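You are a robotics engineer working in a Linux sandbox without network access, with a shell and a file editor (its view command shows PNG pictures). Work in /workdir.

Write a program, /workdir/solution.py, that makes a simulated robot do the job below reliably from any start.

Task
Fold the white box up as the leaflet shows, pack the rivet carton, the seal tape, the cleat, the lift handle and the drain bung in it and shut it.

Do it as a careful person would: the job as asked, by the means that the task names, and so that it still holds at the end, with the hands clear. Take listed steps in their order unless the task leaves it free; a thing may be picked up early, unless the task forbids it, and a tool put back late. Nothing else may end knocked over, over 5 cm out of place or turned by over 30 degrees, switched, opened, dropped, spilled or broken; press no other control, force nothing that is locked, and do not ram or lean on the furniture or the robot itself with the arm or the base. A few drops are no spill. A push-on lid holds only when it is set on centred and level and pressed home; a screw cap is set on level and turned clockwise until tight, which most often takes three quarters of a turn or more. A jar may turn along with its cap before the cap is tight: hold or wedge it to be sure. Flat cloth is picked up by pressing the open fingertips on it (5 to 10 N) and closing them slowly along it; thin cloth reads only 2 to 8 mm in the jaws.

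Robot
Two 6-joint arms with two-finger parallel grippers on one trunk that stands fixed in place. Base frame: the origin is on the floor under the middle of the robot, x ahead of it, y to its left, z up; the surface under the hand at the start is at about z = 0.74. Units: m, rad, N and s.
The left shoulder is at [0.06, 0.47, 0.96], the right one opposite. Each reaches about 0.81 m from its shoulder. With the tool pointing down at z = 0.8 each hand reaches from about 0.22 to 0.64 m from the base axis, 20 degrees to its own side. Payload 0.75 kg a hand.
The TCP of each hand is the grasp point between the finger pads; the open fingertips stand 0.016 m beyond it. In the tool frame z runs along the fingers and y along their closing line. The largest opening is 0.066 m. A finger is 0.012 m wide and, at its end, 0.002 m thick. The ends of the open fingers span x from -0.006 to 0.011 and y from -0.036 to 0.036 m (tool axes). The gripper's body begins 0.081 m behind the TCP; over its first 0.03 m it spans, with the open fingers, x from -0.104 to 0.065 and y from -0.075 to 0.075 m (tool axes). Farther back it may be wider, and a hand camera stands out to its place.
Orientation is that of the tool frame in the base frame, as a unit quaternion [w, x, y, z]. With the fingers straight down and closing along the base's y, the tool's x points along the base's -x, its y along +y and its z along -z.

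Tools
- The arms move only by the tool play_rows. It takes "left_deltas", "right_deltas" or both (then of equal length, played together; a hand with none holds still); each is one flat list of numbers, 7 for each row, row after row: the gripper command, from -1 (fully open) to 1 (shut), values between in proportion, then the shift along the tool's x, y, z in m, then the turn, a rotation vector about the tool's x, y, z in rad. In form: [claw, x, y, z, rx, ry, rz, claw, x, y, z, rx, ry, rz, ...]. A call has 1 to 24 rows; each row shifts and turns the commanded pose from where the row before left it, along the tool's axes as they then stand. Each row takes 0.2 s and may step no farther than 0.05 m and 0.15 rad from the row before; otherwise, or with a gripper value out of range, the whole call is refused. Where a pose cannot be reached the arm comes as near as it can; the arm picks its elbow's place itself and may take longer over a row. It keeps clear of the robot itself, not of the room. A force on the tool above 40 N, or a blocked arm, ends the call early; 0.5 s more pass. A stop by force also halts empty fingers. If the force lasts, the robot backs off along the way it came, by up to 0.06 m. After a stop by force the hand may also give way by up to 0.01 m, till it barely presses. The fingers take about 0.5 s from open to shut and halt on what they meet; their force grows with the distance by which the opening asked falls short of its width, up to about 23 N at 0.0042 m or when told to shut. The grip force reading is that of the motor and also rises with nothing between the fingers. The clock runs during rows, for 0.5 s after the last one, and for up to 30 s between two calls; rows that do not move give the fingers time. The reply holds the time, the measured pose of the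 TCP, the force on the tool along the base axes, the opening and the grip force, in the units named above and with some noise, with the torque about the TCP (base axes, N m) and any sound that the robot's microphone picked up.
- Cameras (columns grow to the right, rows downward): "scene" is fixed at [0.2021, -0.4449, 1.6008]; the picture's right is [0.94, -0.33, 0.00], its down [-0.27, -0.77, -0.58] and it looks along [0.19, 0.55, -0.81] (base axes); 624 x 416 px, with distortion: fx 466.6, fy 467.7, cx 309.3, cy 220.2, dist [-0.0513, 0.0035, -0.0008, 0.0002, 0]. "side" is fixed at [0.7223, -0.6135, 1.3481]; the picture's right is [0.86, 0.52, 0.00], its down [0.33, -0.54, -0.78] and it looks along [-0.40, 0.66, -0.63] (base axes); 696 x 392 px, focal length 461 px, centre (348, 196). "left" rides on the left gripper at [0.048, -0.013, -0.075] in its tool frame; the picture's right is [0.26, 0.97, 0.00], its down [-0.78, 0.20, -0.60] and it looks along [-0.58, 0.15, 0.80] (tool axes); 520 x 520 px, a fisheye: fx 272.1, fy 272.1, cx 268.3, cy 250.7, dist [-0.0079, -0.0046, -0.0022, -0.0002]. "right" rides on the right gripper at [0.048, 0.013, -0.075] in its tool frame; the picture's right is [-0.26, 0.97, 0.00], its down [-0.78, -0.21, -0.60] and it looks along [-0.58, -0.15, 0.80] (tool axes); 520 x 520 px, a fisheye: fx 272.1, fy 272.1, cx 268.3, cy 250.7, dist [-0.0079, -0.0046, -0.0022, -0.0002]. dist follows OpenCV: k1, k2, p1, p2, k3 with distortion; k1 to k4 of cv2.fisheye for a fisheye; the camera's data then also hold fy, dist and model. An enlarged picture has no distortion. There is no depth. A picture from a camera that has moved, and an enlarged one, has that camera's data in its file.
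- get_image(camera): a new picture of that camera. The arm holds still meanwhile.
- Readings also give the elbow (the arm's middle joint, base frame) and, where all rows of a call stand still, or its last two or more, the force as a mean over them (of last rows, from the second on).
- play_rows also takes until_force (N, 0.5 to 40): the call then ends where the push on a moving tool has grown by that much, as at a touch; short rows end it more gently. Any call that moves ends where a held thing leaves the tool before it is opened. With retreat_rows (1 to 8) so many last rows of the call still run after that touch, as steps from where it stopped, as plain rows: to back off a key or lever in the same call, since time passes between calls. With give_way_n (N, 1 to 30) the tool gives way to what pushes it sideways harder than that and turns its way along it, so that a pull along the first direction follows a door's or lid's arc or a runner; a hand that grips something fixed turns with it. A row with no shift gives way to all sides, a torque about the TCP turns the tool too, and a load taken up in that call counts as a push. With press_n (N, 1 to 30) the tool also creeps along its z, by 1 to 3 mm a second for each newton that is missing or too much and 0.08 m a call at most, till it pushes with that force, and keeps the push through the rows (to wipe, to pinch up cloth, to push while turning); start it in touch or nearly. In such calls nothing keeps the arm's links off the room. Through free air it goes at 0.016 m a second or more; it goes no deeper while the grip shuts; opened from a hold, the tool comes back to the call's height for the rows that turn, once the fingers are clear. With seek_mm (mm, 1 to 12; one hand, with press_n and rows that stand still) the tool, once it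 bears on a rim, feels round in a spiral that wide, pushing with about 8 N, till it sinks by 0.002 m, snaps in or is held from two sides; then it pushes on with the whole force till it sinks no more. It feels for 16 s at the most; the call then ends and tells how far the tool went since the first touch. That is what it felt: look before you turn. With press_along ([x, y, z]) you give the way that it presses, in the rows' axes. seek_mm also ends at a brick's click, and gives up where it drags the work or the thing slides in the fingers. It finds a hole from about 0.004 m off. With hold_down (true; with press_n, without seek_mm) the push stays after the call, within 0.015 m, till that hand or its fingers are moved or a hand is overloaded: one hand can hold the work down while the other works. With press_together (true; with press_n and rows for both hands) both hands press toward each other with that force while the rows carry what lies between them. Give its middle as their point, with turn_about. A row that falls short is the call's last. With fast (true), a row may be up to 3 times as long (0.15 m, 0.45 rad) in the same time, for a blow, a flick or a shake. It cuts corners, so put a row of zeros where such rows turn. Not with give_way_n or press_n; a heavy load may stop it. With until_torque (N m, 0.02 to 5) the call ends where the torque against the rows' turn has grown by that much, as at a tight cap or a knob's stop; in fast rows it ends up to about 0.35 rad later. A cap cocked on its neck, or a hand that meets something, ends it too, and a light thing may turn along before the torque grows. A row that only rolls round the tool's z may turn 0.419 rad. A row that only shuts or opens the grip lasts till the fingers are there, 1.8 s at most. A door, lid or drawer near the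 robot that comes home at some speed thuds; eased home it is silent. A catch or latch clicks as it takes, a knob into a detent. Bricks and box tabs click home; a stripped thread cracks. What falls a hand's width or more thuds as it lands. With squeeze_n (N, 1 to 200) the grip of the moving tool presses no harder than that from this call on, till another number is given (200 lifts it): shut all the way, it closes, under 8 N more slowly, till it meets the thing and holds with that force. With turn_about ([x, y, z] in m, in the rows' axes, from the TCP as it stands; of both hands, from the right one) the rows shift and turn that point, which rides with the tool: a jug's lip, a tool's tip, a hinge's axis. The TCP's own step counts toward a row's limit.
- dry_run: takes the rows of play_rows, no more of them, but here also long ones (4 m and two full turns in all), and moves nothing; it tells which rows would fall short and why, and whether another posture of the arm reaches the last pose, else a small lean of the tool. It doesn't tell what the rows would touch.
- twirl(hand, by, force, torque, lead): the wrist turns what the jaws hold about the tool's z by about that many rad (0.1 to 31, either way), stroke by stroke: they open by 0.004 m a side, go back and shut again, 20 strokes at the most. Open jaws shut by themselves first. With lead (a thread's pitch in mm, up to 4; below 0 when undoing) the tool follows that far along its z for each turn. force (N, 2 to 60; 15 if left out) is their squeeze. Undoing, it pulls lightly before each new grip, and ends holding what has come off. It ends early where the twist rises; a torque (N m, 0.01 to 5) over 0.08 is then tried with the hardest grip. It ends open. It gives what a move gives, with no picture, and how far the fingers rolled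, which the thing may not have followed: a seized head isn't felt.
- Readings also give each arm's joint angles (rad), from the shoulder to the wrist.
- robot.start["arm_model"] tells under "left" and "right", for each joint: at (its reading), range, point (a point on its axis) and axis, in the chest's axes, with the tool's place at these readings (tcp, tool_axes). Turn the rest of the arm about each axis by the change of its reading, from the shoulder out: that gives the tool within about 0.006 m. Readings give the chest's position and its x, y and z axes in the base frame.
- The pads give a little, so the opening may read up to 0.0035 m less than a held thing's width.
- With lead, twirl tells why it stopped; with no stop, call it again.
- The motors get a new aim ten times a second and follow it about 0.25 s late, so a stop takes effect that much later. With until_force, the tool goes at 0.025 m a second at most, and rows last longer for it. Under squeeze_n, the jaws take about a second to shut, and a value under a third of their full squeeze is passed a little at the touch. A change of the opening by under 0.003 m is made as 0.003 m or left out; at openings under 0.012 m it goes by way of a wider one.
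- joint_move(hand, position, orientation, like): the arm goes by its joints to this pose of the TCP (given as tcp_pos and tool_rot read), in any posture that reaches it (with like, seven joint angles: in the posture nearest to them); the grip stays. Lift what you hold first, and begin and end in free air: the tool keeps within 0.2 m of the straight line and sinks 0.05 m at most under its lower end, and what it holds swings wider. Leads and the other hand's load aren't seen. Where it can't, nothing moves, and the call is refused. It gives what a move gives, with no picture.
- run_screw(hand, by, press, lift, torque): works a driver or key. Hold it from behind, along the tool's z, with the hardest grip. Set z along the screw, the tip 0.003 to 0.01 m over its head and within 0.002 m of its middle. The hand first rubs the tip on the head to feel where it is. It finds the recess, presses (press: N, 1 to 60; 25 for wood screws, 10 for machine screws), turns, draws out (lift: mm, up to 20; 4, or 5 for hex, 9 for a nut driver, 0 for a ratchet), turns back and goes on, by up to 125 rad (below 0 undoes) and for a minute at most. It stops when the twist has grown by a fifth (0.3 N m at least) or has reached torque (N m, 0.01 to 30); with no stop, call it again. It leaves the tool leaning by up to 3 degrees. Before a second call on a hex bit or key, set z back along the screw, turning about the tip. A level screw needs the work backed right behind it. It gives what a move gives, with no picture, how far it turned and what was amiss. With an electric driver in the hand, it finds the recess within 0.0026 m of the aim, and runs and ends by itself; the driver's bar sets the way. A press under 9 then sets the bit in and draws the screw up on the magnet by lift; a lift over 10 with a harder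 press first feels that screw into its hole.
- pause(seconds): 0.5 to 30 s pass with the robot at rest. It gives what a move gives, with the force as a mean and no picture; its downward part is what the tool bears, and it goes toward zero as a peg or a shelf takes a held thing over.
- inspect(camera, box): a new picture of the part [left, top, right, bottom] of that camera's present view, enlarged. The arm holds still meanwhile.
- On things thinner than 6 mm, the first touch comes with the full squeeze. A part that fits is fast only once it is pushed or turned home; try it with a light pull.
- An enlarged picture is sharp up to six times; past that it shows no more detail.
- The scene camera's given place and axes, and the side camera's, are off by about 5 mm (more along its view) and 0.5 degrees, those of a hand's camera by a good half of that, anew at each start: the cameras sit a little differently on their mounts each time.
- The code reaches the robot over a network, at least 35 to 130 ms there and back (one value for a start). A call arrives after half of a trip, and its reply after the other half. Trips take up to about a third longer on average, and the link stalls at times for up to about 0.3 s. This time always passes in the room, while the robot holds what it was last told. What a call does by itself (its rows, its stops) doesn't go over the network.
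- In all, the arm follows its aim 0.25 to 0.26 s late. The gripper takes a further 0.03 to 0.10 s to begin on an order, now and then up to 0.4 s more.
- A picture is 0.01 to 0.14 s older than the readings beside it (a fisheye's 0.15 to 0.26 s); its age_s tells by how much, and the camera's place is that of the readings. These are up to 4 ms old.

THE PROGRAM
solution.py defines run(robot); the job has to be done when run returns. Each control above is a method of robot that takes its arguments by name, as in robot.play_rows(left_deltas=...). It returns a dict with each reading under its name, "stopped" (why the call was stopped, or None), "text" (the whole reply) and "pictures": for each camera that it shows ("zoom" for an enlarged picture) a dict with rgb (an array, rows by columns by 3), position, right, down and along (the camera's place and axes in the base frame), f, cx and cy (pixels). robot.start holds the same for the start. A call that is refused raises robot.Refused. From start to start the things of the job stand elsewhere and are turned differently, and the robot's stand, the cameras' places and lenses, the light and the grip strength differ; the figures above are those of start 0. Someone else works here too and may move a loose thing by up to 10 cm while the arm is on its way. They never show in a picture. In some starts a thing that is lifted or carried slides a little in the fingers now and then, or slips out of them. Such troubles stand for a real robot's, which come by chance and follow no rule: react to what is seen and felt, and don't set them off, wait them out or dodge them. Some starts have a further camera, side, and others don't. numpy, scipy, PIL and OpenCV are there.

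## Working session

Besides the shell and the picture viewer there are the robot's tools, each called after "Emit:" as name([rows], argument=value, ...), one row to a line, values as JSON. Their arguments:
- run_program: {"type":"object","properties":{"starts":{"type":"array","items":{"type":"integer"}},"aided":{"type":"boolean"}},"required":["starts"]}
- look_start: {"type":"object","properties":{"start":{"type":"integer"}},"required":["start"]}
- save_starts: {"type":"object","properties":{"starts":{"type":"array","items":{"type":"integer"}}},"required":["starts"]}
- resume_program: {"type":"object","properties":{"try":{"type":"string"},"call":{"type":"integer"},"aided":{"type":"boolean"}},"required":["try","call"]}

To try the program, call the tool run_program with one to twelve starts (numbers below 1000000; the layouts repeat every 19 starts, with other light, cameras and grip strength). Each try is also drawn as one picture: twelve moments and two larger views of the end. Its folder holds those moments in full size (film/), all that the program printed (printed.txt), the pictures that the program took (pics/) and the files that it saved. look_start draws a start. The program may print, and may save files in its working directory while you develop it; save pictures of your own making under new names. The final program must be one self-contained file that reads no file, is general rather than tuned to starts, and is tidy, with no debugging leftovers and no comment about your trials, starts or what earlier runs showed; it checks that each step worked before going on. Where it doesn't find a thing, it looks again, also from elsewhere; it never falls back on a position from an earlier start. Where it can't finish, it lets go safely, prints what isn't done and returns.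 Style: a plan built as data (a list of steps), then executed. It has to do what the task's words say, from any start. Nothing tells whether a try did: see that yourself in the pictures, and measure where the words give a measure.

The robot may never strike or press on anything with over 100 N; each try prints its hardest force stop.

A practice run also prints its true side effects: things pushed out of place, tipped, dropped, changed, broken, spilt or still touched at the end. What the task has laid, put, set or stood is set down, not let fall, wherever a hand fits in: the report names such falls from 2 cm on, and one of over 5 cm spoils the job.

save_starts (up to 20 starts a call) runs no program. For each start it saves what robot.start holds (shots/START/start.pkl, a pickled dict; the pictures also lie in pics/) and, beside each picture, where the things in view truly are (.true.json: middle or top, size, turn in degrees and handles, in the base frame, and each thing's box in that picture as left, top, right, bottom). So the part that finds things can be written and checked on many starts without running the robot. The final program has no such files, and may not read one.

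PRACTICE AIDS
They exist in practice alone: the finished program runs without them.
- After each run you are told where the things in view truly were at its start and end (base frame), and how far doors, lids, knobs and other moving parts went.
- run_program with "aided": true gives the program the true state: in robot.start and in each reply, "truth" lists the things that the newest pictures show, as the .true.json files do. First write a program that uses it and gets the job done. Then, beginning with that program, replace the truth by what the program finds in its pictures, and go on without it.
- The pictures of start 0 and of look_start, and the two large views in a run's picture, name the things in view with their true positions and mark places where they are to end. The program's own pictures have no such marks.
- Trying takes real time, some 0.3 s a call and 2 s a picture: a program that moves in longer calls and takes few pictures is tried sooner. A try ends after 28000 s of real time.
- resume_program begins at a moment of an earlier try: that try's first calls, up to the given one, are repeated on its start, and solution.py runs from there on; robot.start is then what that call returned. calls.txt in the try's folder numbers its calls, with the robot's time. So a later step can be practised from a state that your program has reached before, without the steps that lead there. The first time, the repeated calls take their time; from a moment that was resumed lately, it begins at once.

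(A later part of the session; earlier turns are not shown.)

Emit:
resume_program(try="128_start333", call=86, aided=true)

```text
start 333: the program ran to its end; ended at 221 s after 38 calls; force stops 0; side effects: none; picture: runs/139_start333/film.png
truly, at the start (base frame, m): white box middle [0.361, 0.203, 0.741], turned 33.0 degrees; rivet carton middle [0.633, -0.126, 0.75], turned 114.0 degrees; white box inside top [0.36, 0.205, 0.743], turned 33.0 degrees; seal tape middle [0.407, -0.085, 0.749], turned -85.0 degrees; cleat middle [0.513, -0.008, 0.749], turned 67.0 degrees; lift handle middle [0.262, -0.1, 0.75], turned -104.0 degrees; drain bung middle [0.391, -0.158, 0.75], turned -30.0 degrees; white box left side middle [0.255, 0.135, 0.741], turned to 0.0 degrees (shut 90.0, open 0.0); white box front wall middle [0.416, 0.118, 0.741], turned to -0.0 degrees (shut 90.0, open 0.0); white box back wall middle [0.306, 0.288, 0.741], turned to -0.0 degrees (shut 90.0, open 0.0); white box left front ear middle [0.31, 0.049, 0.741], turned to -0.0 degrees (shut 90.0, open 0.0); white box left back ear middle [0.2, 0.22, 0.741], turned to 0.0 degrees (shut 90.0, open 0.0); lamp rocker middle [0.37, -0.33, 0.759], turned -87.0 degrees; white box wall top middle [0.431, 0.095, 0.741], turned to -0.0 degrees (shut 90.0, open 0.0); white box inner wall middle [0.445, 0.071, 0.741], turned to -0.0 degrees (shut 90.0, open 0.0); white box right side middle [0.467, 0.271, 0.741], turned to 0.0 degrees (shut 90.0, open 0.0)
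truly, at the end (base frame, m): white box middle [0.311, 0.204, 0.742], turned 26.0 degrees; rivet carton middle [0.633, -0.126, 0.75], turned 114.0 degrees; white box inside top [0.31, 0.206, 0.743], turned 26.0 degrees; seal tape middle [0.407, -0.085, 0.749], turned -85.0 degrees; cleat middle [0.513, -0.008, 0.749], turned 67.0 degrees; lift handle middle [0.262, -0.1, 0.75], turned -104.0 degrees; drain bung middle [0.391, -0.158, 0.75], turned -30.0 degrees; white box right side middle [0.422, 0.26, 0.751], turned to 21.5 degrees (shut 90.0, open 0.0); white box right front ear middle [0.468, 0.168, 0.75], turned to -0.5 degrees (shut 90.0, open 0.0); white box right back ear middle [0.377, 0.35, 0.75], turned to 0.0 degrees (shut 90.0, open 0.0); white box front wall middle [0.356, 0.114, 0.742], turned to -0.0 degrees (shut 90.0, open 0.0); white box wall top middle [0.368, 0.089, 0.742], turned to -0.0 degrees (shut 90.0, open 0.0); white box back wall middle [0.266, 0.295, 0.742], turned to -0.0 degrees (shut 90.0, open 0.0); white box inner wall middle [0.381, 0.064, 0.742], turned to 0.0 degrees (shut 90.0, open 0.0); white box right lid wing middle [0.325, 0.435, 0.742], turned to 0.0 degrees (shut 90.0, open 0.0); white box lid middle [0.223, 0.381, 0.741], turned to 0.0 degrees (shut 90.0, open 0.0)
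truly, parts that move: white box left side turns from 90 (shut) to 0 (open) degrees: 0 at the start, 0 to 0.7 on the way, 0.7 at the end; white box front wall turns from 90 (shut) to 0 (open) degrees: -0 at the start, -0 to -0 on the way, -0 at the end; white box back wall turns from 90 (shut) to 0 (open) degrees: -0 at the start, -0 to -0 on the way, -0 at the end; white box left front ear turns from 90 (shut) to 0 (open) degrees: -0 at the start, -0 to -0 on the way, 0 at the end; white box left back ear turns from 90 (shut) to 0 (open) degrees: 0 at the start, 0 to 0 on the way, 0 at the end; white box wall top turns from 90 (shut) to 0 (open) degrees: -0 at the start, -0 to -0 on the way, -0 at the end; white box inner wall turns from 90 (shut) to 0 (open) degrees: -0 at the start, -0 to -0 on the way, 0 at the end; white box right side turns from 90 (shut) to 0 (open) degrees: 0 at the start, 0 to 48 on the way, 21.5 at the end
```

```bash
cd /workdir && grep -h -B6 -A4 " wedge | " runs/{09[4-9],1[0-3][0-9]}_*/out.txt | grep -o "far~[-0-9]*\|near~[-0-9]*\| wedge\|^--" | tr '\n' ' '; python3 dev/midsnap.py 128_start44 70; python3 dev/mk.py x8 128_start44 70
```

```text
far~5  wedge far~26 -- far~7  wedge far~28 -- near~9  wedge near~31 -- far~14  wedge far~27 -- far~6  wedge far~26 -- far~4  wedge far~25 -- far~14  wedge far~28 -- far~9  wedge far~27 -- far~7  wedge far~26 -- far~7  wedge far~28 -- near~8  wedge near~29 -- far~5  wedge far~26 -- near~5  wedge near~30 -- far~5  wedge far~28 --  wedge far~28 -- far~4  wedge far~25 -- far~4  wedge far~28 -- far~11  wedge far~26 
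```

Emit:
resume_program(try="128_start44", call=70, aided=true)

```text
start 44: the program ran to its end; ended at 196 s after 37 calls; force stops 0; side effects: none; picture: runs/140_start44/film.png
truly, at the start (base frame, m): white box middle [0.401, 0.099, 0.741], turned 8.0 degrees; rivet carton middle [0.508, -0.193, 0.75], turned 93.0 degrees; white box inside top [0.401, 0.1, 0.743], turned 8.0 degrees; seal tape middle [0.632, -0.188, 0.749], turned -16.0 degrees; cleat middle [0.434, -0.168, 0.749], turned -54.0 degrees; lift handle middle [0.326, -0.335, 0.75], turned -167.0 degrees; drain bung middle [0.341, -0.163, 0.75], turned -19.0 degrees; lamp rocker middle [0.37, -0.43, 0.759], turned -87.0 degrees; lamp rocker middle [0.37, -0.486, 0.759], turned -94.0 degrees; voltmeter middle [0.455, -0.445, 0.754], turned -86.0 degrees; white box left side middle [0.276, 0.082, 0.741], turned to 0.0 degrees (shut 90.0, open 0.0); white box left front ear middle [0.29, -0.02, 0.741], turned to -0.0 degrees (shut 90.0, open 0.0); lamp rocker middle [0.37, -0.542, 0.759], turned -88.0 degrees; white box front wall middle [0.414, -0.002, 0.741], turned to -0.0 degrees (shut 90.0, open 0.0); white box left back ear middle [0.263, 0.182, 0.741], turned to 0.0 degrees (shut 90.0, open 0.0); power outlet barrel middle [0.455, -0.52, 0.76], turned -90.0 degrees
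truly, at the end (base frame, m): white box middle [0.293, 0.19, 0.742], turned 20.0 degrees; rivet carton middle [0.508, -0.193, 0.75], turned 93.0 degrees; white box inside top [0.292, 0.191, 0.743], turned 20.0 degrees; seal tape middle [0.632, -0.188, 0.749], turned -16.0 degrees; cleat middle [0.434, -0.168, 0.749], turned -54.0 degrees; lift handle middle [0.326, -0.335, 0.75], turned -167.0 degrees; drain bung middle [0.341, -0.163, 0.75], turned -19.0 degrees; white box right side middle [0.409, 0.233, 0.753], turned to 28.4 degrees (shut 90.0, open 0.0); white box right front ear middle [0.444, 0.137, 0.753], turned to -0.7 degrees (shut 90.0, open 0.0); white box right back ear middle [0.373, 0.327, 0.753], turned to 0.0 degrees (shut 90.0, open 0.0); white box front wall middle [0.328, 0.095, 0.742], turned to 0.2 degrees (shut 90.0, open 0.0); white box wall top middle [0.338, 0.069, 0.742], turned to 0.1 degrees (shut 90.0, open 0.0); white box back wall middle [0.258, 0.285, 0.742], turned to 0.0 degrees (shut 90.0, open 0.0); white box inner wall middle [0.347, 0.043, 0.742], turned to 0.1 degrees (shut 90.0, open 0.0); leaflet middle [0.659, 0.165, 0.873], turned -89.0 degrees; white box right lid wing middle [0.332, 0.418, 0.742], turned to 0.0 degrees (shut 90.0, open 0.0)
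truly, parts that move: white box left side turns from 90 (shut) to 0 (open) degrees: 0 at the start, 0 to 0 on the way, 0 at the end; white box left front ear turns from 90 (shut) to 0 (open) degrees: -0 at the start, -0 to 0.8 on the way, 0.8 at the end; white box front wall turns from 90 (shut) to 0 (open) degrees: -0 at the start, -0 to 0.4 on the way, 0.2 at the end; white box left back ear turns from 90 (shut) to 0 (open) degrees: 0 at the start, 0 to 0 on the way, 0 at the end; white box lid flap turns from 90 (shut) to 0 (open) degrees: 0 at the start, 0 to 0 on the way, 0 at the end; white box left lid wing turns from 90 (shut) to 0 (open) degrees: 0 at the start, 0 to 0 on the way, 0 at the end; white box lid turns from 90 (shut) to 0 (open) degrees: 0 at the start, 0 to 0 on the way, -0 at the end; white box back wall turns from 90 (shut) to 0 (open) degrees: -0 at the start, -0.8 to -0 on the way, 0 at the end
```

```bash
cd /workdir && python3 - <<'E'
exec(open('dev/ed.py').read())
s=open('dev/job.py').read()
a=s.index('    def wedge_side'); b=s.index('    def raise_side')
open('dev/job.py','w').write(s[:a]+s[b:])
s=open('dev/moves.py').read()
a=s.index('def side_wedge'); b=s.index('def side_push')
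open('dev/moves.py','w').write(s[:a]+s[b:])
ed('job','''        for roll_up in (self.pinch_ear, self.span_side):
            if self.box[name] < 3:
''','''        for roll_up, below in ((self.pinch_ear, 14), (self.span_side, 3), (self.pinch_ear, 14)):
            if self.box[name] < below:
''','''        require(self.box[name] > 1, "the side did not come off the table")
        if self.box[name] < 14:
            self.wedge_side(s)
''','''        require(self.box[name] >= 14, "the side did not come off the table")
''','''        for count in (6, 4, 3):
''','''        for count, front in ((6, (-155, -100)), (4, (-155, -100)), (3, (-155, -100, -40))):
''','''((150, 40), (-155, -100)))}''','''((150, 40), front))}''')
ed('packing','''        most = max(map(first, puts.values()))
        require(most > -0.004, f"no hand can set the {thing.name} into the box")
        self.into_box = {way: slot for way, (room, slot) in puts.items() if room > min(most - 0.001, 0)}
''','''        self.slots = {way: slot for way, (room, slot) in puts.items() if room > -0.004}
        require(self.slots, f"no hand can set the {thing.name} into the box")
        most = max(map(first, puts.values()))
        self.into_box = [way for way in self.slots if puts[way][0] > min(most - 0.001, 0)]
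''','''        room = min(joint_room(rig.joints_for(hand, g)) for g in (goal, goal.but(UP * CARRY)))
        if room < -0.004:
            return room - 1
        q = rig.joints_for(hand, goal)
''','''        q, above = (rig.joints_for(hand, g) for g in (goal, goal.but(UP * CARRY)))
        room = min(joint_room(q), joint_room(above))
        if room < -0.004 or np.abs(above - q).max() > 3:
            return room - 1
''','''        direct = self.takes(self.into_box, self.thing.t)[:1]
        takes = self.takes(self.ways, self.thing.t)
        if not direct or direct[0][0] < min(takes[0][0] - 0.004, 0):
''','''        direct, tight, takes = (self.takes(ways, self.thing.t) for ways in (self.into_box, self.slots, self.ways))
        if direct[0][0] < min(takes[0][0] - 0.004, 0):
''','''        if direct and direct[0][0] > -0.02:
            return *direct[0][1], self.into_box[direct[0][1]]
''','''        for room, way in (direct[0], tight[0]):
            if room > -0.02:
                return *way, self.slots[way]
''','''                room = self.rig.rooms(**{hand: grasp(thing, thing.t, *grip)})
                room = min(room[hand + " joints"] + 0.008, room[hand + " table"] + 0.003, room[hand + " deck"],
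                           0.2 * room[hand + " things"] + 0.007, 0.006)
''','''                goal = grasp(thing, thing.t, *grip)
                room, roll = self.rig.rooms(**{hand: goal}), abs(self.rig.joints_for(hand, goal)[5])
                room = min(room[hand + " joints"] + 0.008, room[hand + " table"] + 0.003, room[hand + " deck"],
                           0.2 * room[hand + " things"] + 0.007, 0.06 * (2.9 - roll), 0.006)
''')
s=open('/tmp/mc.py').read()
s=s.replace("np.hypot(*p[:2])<0.69","min(np.linalg.norm(p[:2]-shoulder(h)[:2]) for h in HANDS)<0.71")
s=s.replace("float(os.environ.get('W',0.15))","0.1")
open('/tmp/mc.py','w').write(s)
E
grep -n LIMITS dev/base.py | head -3
export OMP_NUM_THREADS=1 OPENBLAS_NUM_THREADS=1; R="$(cat /tmp/runs.txt) 137_start391"; export NEW=1; ( (for s in 21 23 25; do python3 /tmp/mc.py $s $R; done) > /tmp/mc1.txt 2>&1 &  (for s in 12 22 24; do python3 /tmp/mc.py $s $R; done) > /tmp/mc2.txt 2>&1; wait)
```

```text
72:LIMITS = np.array([[-3.05, 3.05], [-1.81, 1.22], [0.035, 2.95], [-3.05, 3.05], [-1.83, 2.199], [-3.05, 3.05]])
Still running in the background as job /tmp/bash_jobs.1000/e6fdbf4feffd (pid 13932).
```

```bash
sleep 100; cat /tmp/mc1.txt /tmp/mc2.txt | grep -c cpu; python3 /tmp/mcs.py /tmp/mc1.txt /tmp/mc2.txt; cat > /tmp/mct.sh <<'E'
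cat /tmp/mc1.txt /tmp/mc2.txt | grep -v FAILED | grep -o "TROUBLE [^]]*\]" | sed 's/TROUBLE [0-9]* //' | sort | uniq -c | sort -rn
cat /tmp/mc1.txt /tmp/mc2.txt | grep -o "\[-[0-9]* [a-z ]* [a-z_>]*\]" | sed 's/\[-\([0-9]*\) \(.*\)\]/\2 \1/' | awk '{k=$0; sub(/ [0-9]*$/,"",k); n[k]++; if($NF>m[k])m[k]=$NF} END{for(k in n) print n[k], m[k], k}' | sort -rn
E
sh /tmp/mct.sh
```

```text
292
21 099_start275 L9 | fold the near side up - no room (left deck) ['fold_side', 'pinch_ear'] x4 fold the near side up - no room (left deck) ['fold_side', 'pinch_ear', 'go_alone', 'go'] x1 | 0 
21 100_start275 L9 | fold the near side up - no room (left deck) ['fold_side', 'pinch_ear'] x4 fold the near side up - no room (left deck) ['fold_side', 'pinch_ear', 'go_alone', 'go'] x1 | 0 
25 098_start256 L9 | fold the near side up - no room (left deck) ['fold_side', 'pinch_ear', 'go_alone', 'go'] x5 | 0 
12 100_start275 L9 | fold the near side up - no room (left deck) ['fold_side', 'pinch_ear'] x5 fold the far side up - no room (right deck) ['fold_side', 'pinch_ear', 'make_room', 'slide', 'slide', 'press', 'go'] x1 | 0 
22 098_start256 L9 | fold the near side up - no room (left deck) ['fold_side', 'pinch_ear'] x5 | 0 
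24 098_start256 L9 | fold the near side up - no room (left deck) ['fold_side', 'pinch_ear'] x5 | 0 
      4 fold the near side up - no room (left deck) ['fold_side', 'pinch_ear', 'go_alone', 'go']
      3 fold the near side up - no room (left deck) ['fold_side', 'pinch_ear']
      3 fold the near front ear in - no room (the other arm) ['fold_ear', 'hold', 'press', 'go']
      3 crease the near wing - no room (left deck) ['crease_wing']
      2 roll the inner wall over - no room (right deck) ['roll_front', 'pinch_front']
      2 fold the near side up - no room (left deck) ['fold_side', 'raise_side']
      1 fold the near wing - no room (left deck) ['fold_wing']
      1 fold the near wing - no room (left deck) ['fold_wing', 'take']
      1 fold the near wing - no room (left deck) ['fold_wing', 'go']
      1 fold the far side up - no room (right deck) ['fold_side', 'pinch_ear', 'make_room', 'slide', 'slide', 'press', 'go']
24 9 the other arm fold_side>raise_side
18 14 left deck fold_side>pinch_ear
17 18 left deck stand_back>let_go
17 15 right things pack>advance>shift>shift
13 22 left deck fold_side>pinch_ear>go_alone>go
7 10 the other arm fold_ear>hold>press>go
6 8 right deck roll_front>pinch_front>let_go
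5 11 left deck fold_wing
5 11 left deck fold_side>raise_side
4 9 right deck pack>advance>shift>shift
4 32 right joints roll_front>pinch_front
4 29 right joints fold_side>pinch_ear>make_room>slide>slide
4 19 right joints fold_side>pinch_ear>make_room>slide>slide>lift
4 12 right joints fold_side>pinch_ear>make_room>slide>slide>press>go
3 14 right deck fold_side>pinch_ear>make_room>slide>slide>press>go
3 13 left deck fold_wing>go
3 12 left deck fold_wing>take
3 11 right things roll_front
2 14 right joints fold_side>raise_side>hold>press
2 14 right joints fold_side>pinch_ear>make_room>slide>slide>press
2 10 right joints fold_wing>hold_tray>take
2 10 right joints fold_wing>hold_tray
2 10 right joints fold_ear>hold>press>go
1 9 right things stand_back>let_go
1 9 right things roll_front>pinch_front>let_go
1 9 right joints roll_front>pinch_front>let_go
1 9 right deck fold_wing>hold_tray>take
1 9 right deck fold_wing>hold_tray
1 9 right deck crease_wing>make_room>leave_tray>let_go
1 8 right joints stand_back>let_go
1 8 right deck raise_front>go
1 8 right deck fold_side>pinch_ear>make_room>slide>slide>press
1 8 left deck fold_ear>take
1 7 the other arm shut_box>shut_lid>go
1 7 right joints stand_lid
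1 7 right joints fold_wing>make_room>leave_tray>let_go
1 7 left deck fold_side>go
1 28 left joints fold_wing>go
1 27 left joints shut_box>shut_lid>go
1 20 right joints crease_wing>hold_tray>take
1 20 right joints crease_wing>hold_tray
1 19 right joints fold_flap>make_room>leave_tray>let_go
1 12 right joints fold_side>raise_side>hold>press>go
1 12 left joints fold_wing>make_room>drag>go
1 11 left deck crease_wing
1 10 right joints crease_wing>make_room>leave_tray>let_go
```

```bash
cd /workdir && export OMP_NUM_THREADS=1 OPENBLAS_NUM_THREADS=1 NEW=1; U=3 V=1 python3 /tmp/mc.py 22 098_start256 | cut -c1-200 | head -16; grep -h -A22 "snap.*far side up" runs/098_start256/out.txt runs/100_start275/out.txt | grep "place\|??\|snap" | cut -c1-150; python3 - <<'E'
import json,glob,numpy as np
for s in range(19):
    T={}
    for f in glob.glob(f'/workdir/shots/{s}/pics/*.true.json'):
        d=json.load(open(f)); d=d if isinstance(d,list) else d.get('things',d)
        for t in d:
            if 'centre' in t and not t['name'].startswith('white box '): T[t['name']]=t
    print(s,*[f"{n}({t['centre'][0]*1000:.0f},{t['centre'][1]*1000:.0f},{t['yaw']})" for n,t in T.items() if 'leaf' in n or n=='white box'],end=' | ')
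E
```

```text
1     place -42 > 4 [285. 260.   9.] ['7 left things@0', '7 right joints@0']
1   ?? call 2 (-7, 'right deck', 21) fold_side>pinch_ear>make_room>slide>slide>press>go
1   ?? call 3 (-8, 'right deck', 0) fold_side>pinch_ear>make_room>slide>slide>press
1    fingers 0.0 0.0
1   ?? call 4 (-4, 'right joints', 1) fold_side>pinch_ear>make_room>slide>slide
1   ?? call 5 (-4, 'right joints', 0) fold_side>pinch_ear>make_room>slide>slide>lift
1     place -42 > 5 [285. 260.   9.] ['7 left things@0', '7 right joints@0']
1    fingers 0.0 0.0
1     place -36 > 5 [285. 260.   9.] ['7 left things@0', '7 right joints@0']
1    fingers 0.0 0.0
1     place -4 > 6 [285. 260.   9.] ['7 left things@0', '7 right joints@0']
1    fingers 0.0 0.0
2     place -41 > -11 [365. 286.   0.] ['-11 left deck@0', '-7 left deck@0']
2     place -11 > -9 [365. 285.   0.] ['-11 left deck@0', '-8 left deck@0']
2   ?? call 49 (-8, 'left deck', 22) fold_side>pinch_ear>go_alone>go
2   ?? call 50 (-11, 'left deck', 0) fold_side>pinch_ear
== snap 176 fold the far side up t=284.2
    place -42 > -5 [390. 260.   2.] ['-1 left deck@0', '-4 right joints@0']
    place -2 > 0 [392. 255.   2.] ['-1 left deck@0', '-2 right joints@0']
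  ?? call 191 (-1, 'left deck', 0) fold_side>start_side
    place -2 > 0 [404. 252.  -2.] ['-2 right joints@0']
  ?? call 212 (-2, 'right joints', 0) fold_side>raise_side>hold>press
  ?? call 218 (-1, 'the other arm', 1) fold_side>raise_side
== snap 222 fold the near side up t=356.1
== snap 238 fold the near back ear in t=383.2
== snap 250 fold the far back ear in t=407.4
== snap 261 fold the far front ear in t=430.8
== snap 150 fold the far side up t=240.1
    place -43 > -4 [370. 246.  11.] ['4 left things@0', '-3 left deck@0']
    place -3 > -1 [369. 244.   9.] ['0 left deck@0', '-3 left deck@0']
  ?? call 171 (-1, 'left deck', 0) fold_side>start_side
  ?? call 172 (-2, 'left deck', 0) fold_side>start_side
  ?? call 173 (-3, 'left deck', 0) fold_side>start_side
  ?? call 174 (-3, 'left deck', 0) fold_side>start_side
  ?? call 188 (-1, 'the other arm', 6) fold_side>raise_side
  ?? call 194 (-2, 'the other arm', 1) fold_side>raise_side
== snap 198 fold the near side up t=312.9
    place -2 > 5 [395. 279.   0.] ['6 right things@0']
== snap 220 fold the near back ear in t=355.0
0 white box(323,141,-16.0) | 1 white box(310,175,-1.0) | 2 white box(385,121,-11.0) | 3 white box(336,142,24.0) | 4 white box(484,214,4.0) | 5 white box(388,142,-21.0) | 6 white box(401,99,8.0) | 7 white box(354,163,20.0) | 8 white box(414,66,-7.0) | 9 white box(275,279,-27.0) | 10 white box(361,203,33.0) | 11 white box(436,242,36.0) | 12 white box(414,213,1.0) | 13 white box(350,149,-11.0) | 14 white box(423,274,-19.0) | 15 white box(329,251,28.0) | 16 white box(380,100,-15.0) | 17 white box(331,182,34.0) | 18 white box(362,187,16.0) | 
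```

```bash
cd /workdir && cat > /tmp/h2.py <<'E'
__name__='x'
exec(open('/tmp/g1.py').read())
R={int(r[9:])%19:r for r in open('/tmp/runs.txt').read().split()}
ims=[]
for k in range(19):
    j,L=at_step(R[k],'find the blank'); g=j.rig.ground
    im=np.dstack([np.uint8((g.fixed>0)*90+np.minimum(g.fixed*600,160))]*3); im[(g.free<0)&(g.fixed==0)]=(0,200,0)
    P=lambda p:((np.asarray(p)[...,:2]-g.CENTRE+g.HALF)/g.CELL).round().astype(np.int32)
    for p in P(box_balls(j.box,0.005)): im[p[1],p[0]]=(0,0,255)
    a,b=P([0.15,-0.4]),P([0.8,0.7]); im=im[a[1]:b[1],a[0]:b[0]][::-1].copy(); im[:,0]=255; im[0]=255
    cv2.putText(im,str(k),(3,15),0,0.5,(0,255,255)); ims.append(im)
    T=[t for e in L.values() if e['n']<60 for t in e.get('truth') or [] if t['name']=='leaflet'][:1]
    print(k,*[(np.round((np.array(t['centre'][:2]))*1000),t['yaw']) for t in T],end=' ')
sheet(ims,330,7)
E
python3 /tmp/h2.py
```

```text
0 1 (array([704., 228.]), -101.0) 2 3 (array([686., 186.]), -96.0) 4 5 6 (array([659., 165.]), -89.0) 7 (array([712., 251.]), -91.0) 8 (array([690., 139.]), -98.0) 9 10 (array([745., 221.]), -91.0) 11 12 (array([730., 100.]), -96.0) 13 (array([697., 107.]), -88.0) 14 15 (array([617., 235.]), -85.0) 16 17 (array([687., 164.]), -86.0) 18 (array([693., 242.]), -91.0) 
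```

View /workdir/pics/a.png

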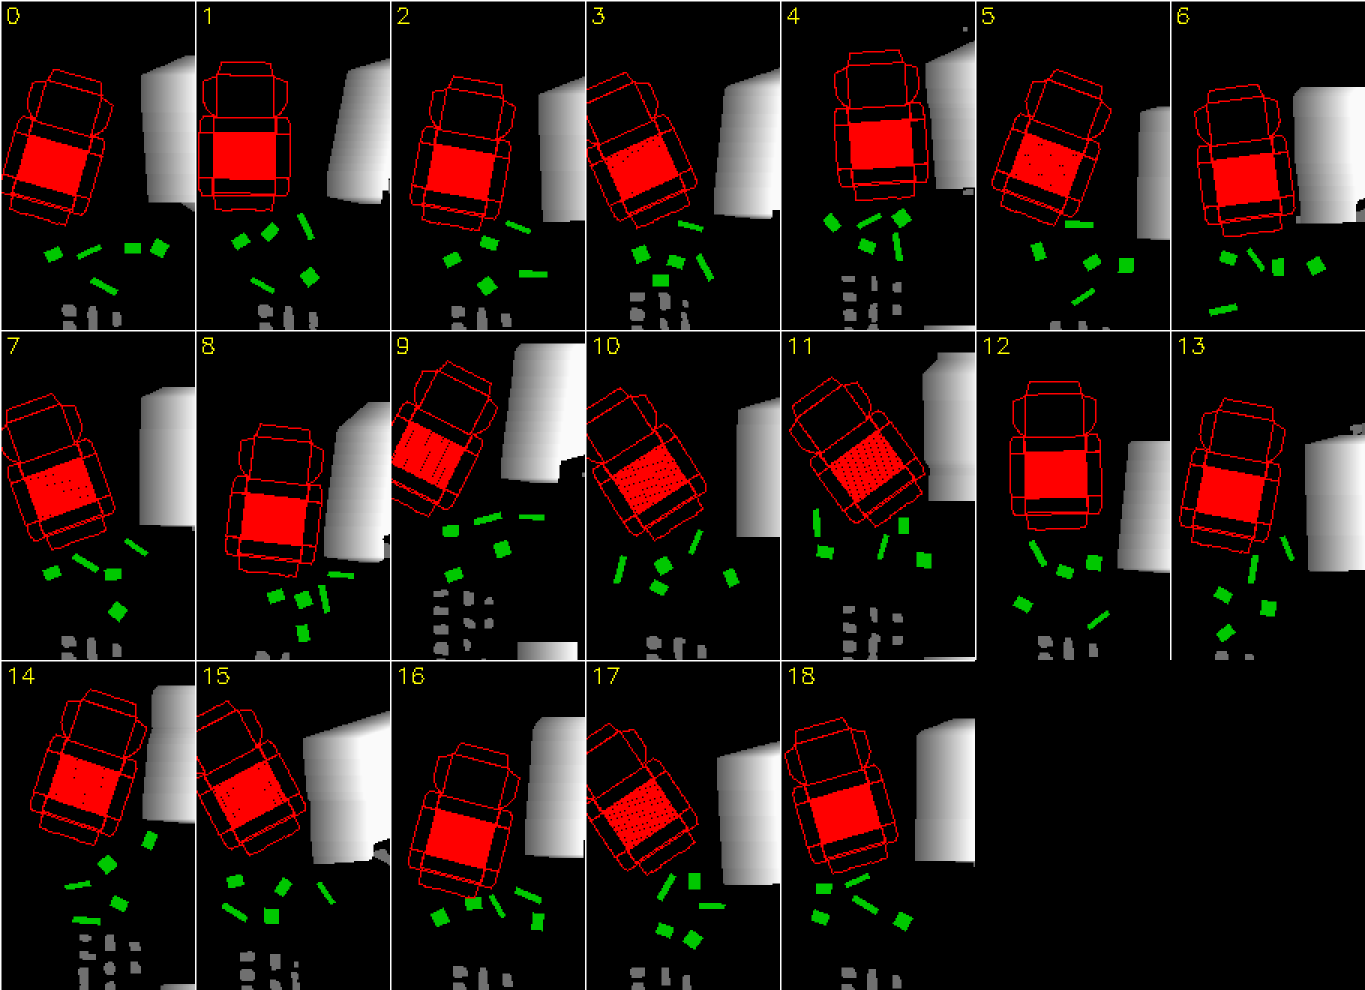

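```bash
cd /workdir && cp -r dev /tmp/dev_141a && python3 - <<'E'
exec(open('dev/ed.py').read())
ed('job','''        """The place for the box, near where it lies, that leaves most room."""''','''        """The place for the box, near where it lies, that leaves most room, after its merit."""''',
'''        return self.box.put(*best[1])

''','''        return best[0], self.box.put(*best[1])

    def choose_place(self, *demands):
        """The best place clear of the things to pack or, where there is no room otherwise, one that nudges them aside."""
        merit, place = self.best_place(*demands)
        if merit < -0.006:
            self.rig.ground.mark([])
            place = max((merit + 0.003, place), self.best_place(*demands), key=first)[1]
            self.rig.ground.mark(self.loose_things())
        return place

''','''self.best_place(paths, things, rising, needed).t''','''self.choose_place(paths, things, rising, needed).t''')
E
export OMP_NUM_THREADS=1 OPENBLAS_NUM_THREADS=1 NEW=1; (U=3 python3 /tmp/mc.py 21 099_start275 100_start275;  U=3 python3 /tmp/mc.py 12 100_start275) | cut -c1-420 & (for s in 22 24 25; do U=3 python3 /tmp/mc.py $s 098_start256; done) | cut -c1-420; wait
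```

```text
21 099_start275 L9  2:-42>-14@365,281,-2['-14 left deck@0', '-7 left deck@0'] cpu 3
21 100_start275 L9  2:-41>-14@360,281,0['-13 left deck@0', '-10 left deck@0'] cpu 2
12 100_start275 L9  [-14 right deck fold_side>pinch_ear>make_room>slide>slide>press>go]   TROUBLE 2 fold the far side up - no room (right deck) ['fold_side', 'pinch_ear', 'make_room', 'slide', 'slide', 'press', 'go'] [-16 right joints fold_side>pinch_ear>make_room>slide>slide] [-16 right joints fold_side>pinch_ear>make_room>slide>slide>lift] [-7 right joints fold_side>pinch_ear>make_room>slide>slide>press>go] 2:-42>-
22 098_start256 L9  [-7 right deck fold_side>pinch_ear>make_room>slide>slide>press>go] [-8 right deck fold_side>pinch_ear>make_room>slide>slide>press] 2:-41>-11@365,286,0['-11 left deck@0', '-7 left deck@0'] cpu 4
24 098_start256 L9  [-7 right joints fold_side>pinch_ear>make_room>slide>slide>press] [-29 right joints fold_side>pinch_ear>make_room>slide>slide] [-19 right joints fold_side>pinch_ear>make_room>slide>slide>lift] [-11 right joints fold_side>pinch_ear>make_room>slide>slide>press>go] 2:-42>-12@365,293,0['-10 left deck@0', '-11 right joints@0'] 2:-7>-5@401,207,8['-7 left things@2', '-3 right things@0'] [-7 left things f
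25 098_start256 L9  [-8 right joints fold_side>pinch_ear>make_room>slide>slide] [-8 right joints fold_side>pinch_ear>make_room>slide>slide>lift] 2:-39>-17@360,300,0['-14 left deck@0', '-16 right joints@0'] 2:-9>-7@396,212,19['-9 right things@0'] 2:-10>-8@402,159,10['-10 right things@0'] [-8 right things fold_side>raise_side>hold>press>go] [-10 right things fold_side>raise_side>hold>press] cpu 4
```

```bash
cd /workdir && python3 - <<'E'
exec(open('dev/ed.py').read())
s=open('dev/job.py').read()
a=s.index('    def choose_place'); b=s.index('    def make_room')
open('dev/job.py','w').write(s[:a]+'''    def clear_place(self, paths, rising, merit):
        """Move a thing to pack aside, if it keeps the box from a place of more merit; tells whether there was one."""
        self.rig.ground.mark([])
        better, place = self.best_place(paths, (), rising, -1)
        thing = next((t for t in self.loose_things() if better > merit + 0.003 and off_box(place, t, t.t) < 0.005), None)
        if thing:
            self.carry(thing, lambda packer: packer.aside(place))
        self.rig.ground.mark(self.loose_things())
        return bool(thing)

'''+s[b:])
ed('job','''            step = difference(self.choose_place(paths, things, rising, needed).t, self.box.t)
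''','''            merit, place = self.best_place(paths, things, rising, needed)
            if rising and merit < -0.007 and self.clear_place(paths, rising, merit):
                continue
            step = difference(place.t, self.box.t)
''','''        """The place for the box, near where it lies, that leaves most room, after its merit."""''','''        """The merit of the place for the box, near where it lies, that leaves most room, and the box at that place."""''',
'''        """Bring a thing into the box or nearer to it, if a last look shows it where it was planned for."""
        rig, missing = self.rig, f"the {thing.name} was not found"
        require(thing.t is not None or self.seek_thing(thing), missing)
        rig.ground.mark(self.loose_things())
        self.make_room(lambda box: [rig.roomiest(slot_reach(box, h, thing) for h in HANDS)], [thing])
        rig.ground.mark(self.loose_things(but=thing))
        planned, (hand, grip, place) = thing.t, Packer(rig, self.box, thing).plan()
''','''        """Bring a thing into the box or nearer to it."""
        rig = self.rig
        require(thing.t is not None or self.seek_thing(thing), f"the {thing.name} was not found")
        rig.ground.mark(self.loose_things())
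        self.make_room(lambda box: [rig.roomiest(slot_reach(box, h, thing) for h in HANDS)], [thing])
        self.carry(thing, Packer.plan)

    def carry(self, thing, plan):
        """Move a thing as a packer plans it, if a last look shows it where it was planned for."""
        self.rig.ground.mark(self.loose_things(but=thing))
        planned, (hand, grip, place) = thing.t, plan(Packer(self.rig, self.box, thing))
''','''planned[:3, 3]), missing)''','''planned[:3, 3]), f"the {thing.name} was not found")''')
ed('moves','''def lid_raise(box):''','''def off_box(box, thing, t):
    """How far a thing that lies at t is from the box."""
    return off_block(box_balls(box, 0.015), t, 0, thing.size * [0.5, 0.5, 1])


def lid_raise(box):''')
s=open('dev/packing.py').read()
a=s.index('        puts = {'); b=s.index('\n    def room')
s=s[:a]+s[b:]
a=s.index('    def plan'); b=s.index('    def fetch')
s=s[:a]+'''    def to_spot(self, takes, fits):
        """One of the best takes and the nearest spot that fits, if there are such."""
        takes = [way for room, way in takes[:6] if room > max(takes[0][0] - 0.002, -0.02)]
        for t in self.spots() if takes else ():
            way = next(((hand, grip) for hand, grip in takes if self.room(hand, grip[:2], t) > 0), None)
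            if way and fits(t):
                return *way, t
        return None

    def aside(self, place):
        """A move out of the way of the box at another place."""
        move = self.to_spot(self.takes(self.ways, self.thing.t), lambda t: off_box(place, self.thing, t) > 0.04)
        require(move, f"the {self.thing.name} cannot be moved aside")
        return move

    def plan(self):
        """A move into the box, or else one that makes that easier."""
        thing = self.thing
        puts = {(hand, grip): max(((self.room(hand, grip, t), t) for t in slots(self.box, thing, grip[0])), key=first)
                for hand, grip in self.ways if grip[2] == 0 and thing.width(grip[0]) == thing.grip[2]}
        most = max(map(first, puts.values()))
        require(most > -0.004, f"no hand can set the {thing.name} into the box")
        roomy, possible = ([way for way in puts if puts[way][0] > least] for least in (min(most - 0.001, 0), -0.004))
        direct, tight, takes = (self.takes(ways, thing.t) for ways in (roomy, possible, self.ways))
        if direct[0][0] < min(takes[0][0] - 0.004, 0):
            move = self.to_spot(takes, lambda t: any(self.room(*onward, t) > 0.005 for onward in roomy))
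            if move:
                return move
        for room, way in (direct[0], tight[0]):
            if room > -0.02:
                return *way, puts[way][1]
        return self.fetch()

'''+s[b:]
open('dev/packing.py','w').write(s)
s=open('/tmp/mc.py').read()
s=s.replace("    elif 'TROUBLE' in a[0]","    elif 'plan' in a[0] and JOB.step<16: OUT.append(f'ASIDE{JOB.step}')\n    elif 'TROUBLE' in a[0]")
open('/tmp/mc.py','w').write(s)
E
export OMP_NUM_THREADS=1 OPENBLAS_NUM_THREADS=1 NEW=1; (U=3 python3 /tmp/mc.py 21 099_start275 100_start275;  U=3 python3 /tmp/mc.py 12 100_start275) | sed 's/\[-[^]]*slide[^]]*\]//g' | cut -c1-520 & (for s in 22 24 25; do U=3 python3 /tmp/mc.py $s 098_start256; done) | sed 's/\[-[^]]*slide[^]]*\]//g' | cut -c1-520; wait
```

```text
21 099_start275 L9  2:-42>-14@365,281,-2['-14 left deck@0', '-7 left deck@0'] ASIDE2 cpu 4
21 100_start275 L9  2:-41>-14@360,281,0['-13 left deck@0', '-10 left deck@0'] ASIDE2 cpu 4
12 100_start275 L9     TROUBLE 2 fold the far side up - no room (right deck) ['fold_side', 'pinch_ear', 'make_room', 'slide', 'slide', 'press', 'go']    2:-42>-14@360,293,0['-13 left deck@0', '-10 left deck@0'] ASIDE2 cpu 6
22 098_start256 L9 FAILED   2:-41>-11@365,286,0['-11 left deck@0', '-7 left deck@0'] CRASH Traceback (most recent call last):
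  File "/tmp/mc.py", line 83, in <module>
    try: experiment(j)
         ~~~~~~~~~~^^^
  File "/tmp/mcsrc.py", line 2363, in experiment
  File "/tmp/mcsrc.py", line 1769, in fold_side
  File "/tmp/mcsrc.py", line 1780, in pinch_ear
  File "/tmp/mcsrc.py", line 1722, in make_room
  File "/tmp/mcsrc.py", line 1714, in clear_place
  File "/tmp/mcsrc.py", line 2075, in carry
TypeError: cannot unpack non-iterable NoneType object
 cpu 5
24 098_start256 L9      2:-42>-12@365,293,0['-10 left deck@0', '-11 right joints@0'] ASIDE2 cpu 9
25 098_start256 L9    2:-39>-17@360,300,0['-14 left deck@0', '-16 right joints@0'] ASIDE2 cpu 5
```

```bash
cd /workdir && python3 - <<'E'
exec(open('dev/ed.py').read())
ed('packing','''f"the {self.thing.name} cannot be moved aside"''','''f"no hand can move the {self.thing.name} aside"''')
s=open('/tmp/mc.py').read()
s=s.replace("_fetch=Packer.fetch","""_aside=Packer.aside
def aside(self,place):
    OUT.append(f"aside {self.thing.name} {(self.thing.t[:2,3]*1000).round()} for {(place.t[:2,3]*1000).round()} {[(round(r*1000),w) for r,w in self.takes(self.ways,self.thing.t)[:8:2]] if os.environ.get('A') else ''}")
    return _aside(self,place)
Packer.aside=aside
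_fetch=Packer.fetch""")
open('/tmp/mc.py','w').write(s)
E
export OMP_NUM_THREADS=1 OPENBLAS_NUM_THREADS=1 NEW=1 A=1; for s in 22 24 25; do U=3 python3 /tmp/mc.py $s 098_start256 | sed 's/\[-[^]]*slide[^]]*\]//g' | cut -c1-620; done
```

```text
22 098_start256 L9    2:-41>-11@365,286,0['-11 left deck@0', '-7 left deck@0'] aside lift handle [489.  85.] for [395. 213.] [(3, ('left', (180, 0, 0))), (3, ('left', (180, 8, 0))), (3, ('left', (180, 16, 0))), (3, ('left', (180, 24, 0)))]   TROUBLE 42 fold the near side up - no hand can move the lift handle aside ['fold_side', 'pinch_ear', 'make_room', 'clear_place', 'carry'] cpu 5
24 098_start256 L9      2:-42>-12@365,293,0['-10 left deck@0', '-11 right joints@0'] aside rivet carton [528. 118.] for [395. 213.] [(3, ('left', (0, -8, 0))), (3, ('left', (0, -16, 0))), (3, ('left', (0, -24, 0))), (3, ('left', (0, -32, 0)))] ASIDE2 aside lift handle [378.  73.] for [395. 213.] [(3, ('left', (0, 0, 0))), (3, ('left', (0, -8, 0))), (3, ('left', (180, -8, 0))), (3, ('left', (0, -16, 0)))] cpu 9
25 098_start256 L9    2:-39>-17@360,300,0['-14 left deck@0', '-16 right joints@0'] aside lift handle [448.  80.] for [395. 213.] [(3, ('left', (0, -16, 25))), (3, ('left', (0, -8, 50))), (3, ('left', (0, -16, 50))), (3, ('left', (0, -24, 50)))] ASIDE2 cpu 5
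```

```bash
cd /workdir && python3 - <<'E'
exec(open('dev/ed.py').read())
ed('packing','''for room, way in takes[:6] if''','''for room, way in takes if''','''self.to_spot(takes, lambda''','''self.to_spot(takes[:6], lambda''')
E
export OMP_NUM_THREADS=1 OPENBLAS_NUM_THREADS=1 NEW=1; U=3 python3 /tmp/mc.py 22 098_start256 | sed 's/\[-[^]]*slide[^]]*\]//g' | cut -c1-620;  grep -h "no room (right deck) \['roll_front\|right joints roll_front>pinch_front\]" /tmp/mc1.txt /tmp/mc2.txt | sed 's/\[-[^]]*slide[^]]*\]//g' | cut -c1-420
```

```text
22 098_start256 L9    2:-41>-11@365,286,0['-11 left deck@0', '-7 left deck@0'] aside lift handle [489.  85.] for [395. 213.]  ASIDE2 cpu 6
23 099_start280 L14  2:-41>-12@365,300,-2['-11 left deck@0', '-10 right joints@0'] 2:-16>-11@365,300,-2['-11 left deck@0', '-10 right joints@0'] [-16 left deck fold_side>pinch_ear>go_alone>go]   TROUBLE 48 fold the near side up - no room (left deck) ['fold_side', 'pinch_ear', 'go_alone', 'go'] 2:-22>-11@365,300,-2['-11 left deck@0', '-10 right joints@0']   TROUBLE 59 fold the near side up - no room (left deck) ['fold
12 098_start258 L11    2:-42>-11@365,293,0['-9 left deck@0', '-10 right joints@0'] 2:-11>-9@366,294,0['-10 left deck@0', '-11 right joints@0'] [-10 left deck fold_side>pinch_ear>go_alone>go]   TROUBLE 48 fold the near side up - no room (left deck) ['fold_side', 'pinch_ear', 'go_alone', 'go'] 2:-24>-11@365,293,0['-9 left deck@0', '-10 right joints@0'] 2:-10>-8@371,288,1['-4 left deck@0', '-10 right joints@0'] 2:-15>-7
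```

```bash
cd /workdir && sed -i 's/apart(C,B)>0.025/apart(C,B)>0.012/' /tmp/mc.py; cat > /tmp/mcrun.sh <<'E'
export OMP_NUM_THREADS=1 OPENBLAS_NUM_THREADS=1; R="$(cat /tmp/runs.txt) 137_start391"
( (for s in $1; do python3 /tmp/mc.py $s $R; done) > /tmp/mc1.txt 2>&1 &  (for s in $2; do python3 /tmp/mc.py $s $R; done) > /tmp/mc2.txt 2>&1; wait)
E
NEW=1 sh /tmp/mcrun.sh "23 31 33" "12 32 34"
```

```text
Still running in the background as job /tmp/bash_jobs.1000/23825e2224ef (pid 14633).
```

```bash
sleep 570
```

```text
(no output)
```

```bash
sleep 570
```

```text
(no output)
```

```bash
cat /tmp/mc1.txt /tmp/mc2.txt | grep -c cpu; cat /tmp/mc1.txt /tmp/mc2.txt | grep -o "ASIDE[0-9]*" | sort | uniq -c; python3 /tmp/mcs.py /tmp/mc1.txt /tmp/mc2.txt; sh /tmp/mct.sh | grep -v joints | head -30
```

```text
294
      8 ASIDE2
32 099_start281 L15 | pack the rivet carton - no room (right deck) ['pack', 'advance', 'carry', 'shift', 'shift'] x5 | fetch rivet carton [ 439. -122.] take 3 right put [23, -9] fetch rivet carton [ 223. -318.] take 3 right put [24, -44] 10 
      3 fold the near front ear in - no room (the other arm) ['fold_ear', 'hold', 'press', 'go']
      2 fold the far side up - no room (right deck) ['fold_side', 'pinch_ear', 'make_room', 'slide', 'slide', 'press', 'go']
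      1 fold the near wing - no room (left deck) ['fold_wing']
22 9 the other arm fold_side>raise_side
7 8 the other arm fold_ear>hold>press>go
7 8 right deck roll_front>pinch_front>let_go
6 15 left deck fold_wing
5 11 left things fold_side>pinch_ear
2 14 right deck fold_side>pinch_ear>make_room>slide>slide>press>go
2 10 right things roll_front
2 10 right things raise_front
2 10 right things fold_side>raise_side>hold>press
2 10 left deck fold_wing>go
1 14 right deck pack>advance>carry>shift>shift
1 11 right things pack>advance>carry>shift>shift
1 10 the other arm shut_box>shut_lid>go
```

```bash
cd /workdir && python3 - <<'E'
exec(open('dev/ed.py').read())
ed('packing','''        return self.fetch()
''','''        require(takes[0][0] < 0, f"no hand that can take the {thing.name} can pass it on")
        return self.fetch()
''')
ed('job','''        """Bring a thing into the box or nearer to it."""
        rig = self.rig
''','''        """Bring a thing into the box or nearer to it. Every other attempt first brings the tray to the right hand."""
        rig, hands = self.rig, HANDS[self.attempt % 2:]
''','''slot_reach(box, h, thing) for h in HANDS)], [thing])''','''slot_reach(box, h, thing) for h in hands)], [thing])''')
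E
export OMP_NUM_THREADS=1 OPENBLAS_NUM_THREADS=1 NEW=1; V=1 python3 /tmp/mc.py 32 099_start281 | grep "^1[6-9]\|^2[0-9]\|^32" | cut -c1-220 | head -20; cat /tmp/mc1.txt /tmp/mc2.txt | grep -v FAILED | grep -o "fetch [^]]*\][^]]*\]" | head -40
```

```text
16     place -58 > -4 [387. 125.  -0.] ['-35 right joints@0', '4 right joints@0', '4 right joints@0', '-58 right joints@0', '-35 right joints@0']
17   TROUBLE 201 pack the rivet carton - no hand that can take the rivet carton can pass it on ['pack', 'advance', 'carry']
17     place -44 > 5 [340. 100.  -7.] ['6 right joints@0']
17    plan right (0, -24, 0) True [343.1  98.7] -9 [(array([ 439.2, -122.1]), 126)]
18     place -5 > 5 [325. 140.   0.] ['26 left joints@0']
18    plan right (0, -16, 0) True [323.5 140.8] 0 [(array([443.2, -25.3]), 26)]
19     place 0 > 6 [330. 140.   5.] ['7 right joints@0']
19    plan right (0, 16, 0) True [330.1 138.7] 6 [(array([ 336.8, -133.1]), -70)]
20    plan left (0, 0, 0) True [327.1 139.7] 6 [(array([331.5, -13.8]), -10)]
21    plan left (0, 0, 0) True [330.8 138.4] 7 [(array([275.5, -66.8]), -61)]
21   ?? call 264 (-1, 'left deck', 0) pack>advance>carry>shift>shift
21   ?? call 265 (-1, 'left deck', 0) pack>advance>carry>shift>shift
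32 099_start281 L15  [-7 right joints raise_front]   TROUBLE 201 pack the rivet carton - no hand that can take the rivet carton can pass it on ['pack', 'advance', 'carry'] cpu 12
fetch drain bung [631. -53.] take -1004 right put [28, 12]
```

```bash
cd /workdir && python3 dev/mk.py all && sed -i 's/merit < -0.007 and/merit < 0.001 and rising == "near" and/; s/better > merit + 0.003 and off_box(place, t, t.t) < 0.005/off_box(place, t, t.t) < 0.02/' solution.py && grep -n "merit < 0.001\|off_box(place" solution.py
```

```text
1492:        move = self.to_spot(self.takes(self.ways, self.thing.t), lambda t: off_box(place, self.thing, t) > 0.04)
1713:        thing = next((t for t in self.loose_things() if off_box(place, t, t.t) < 0.02), None)
1723:            if rising and merit < 0.001 and rising == "near" and self.clear_place(paths, rising, merit):
```

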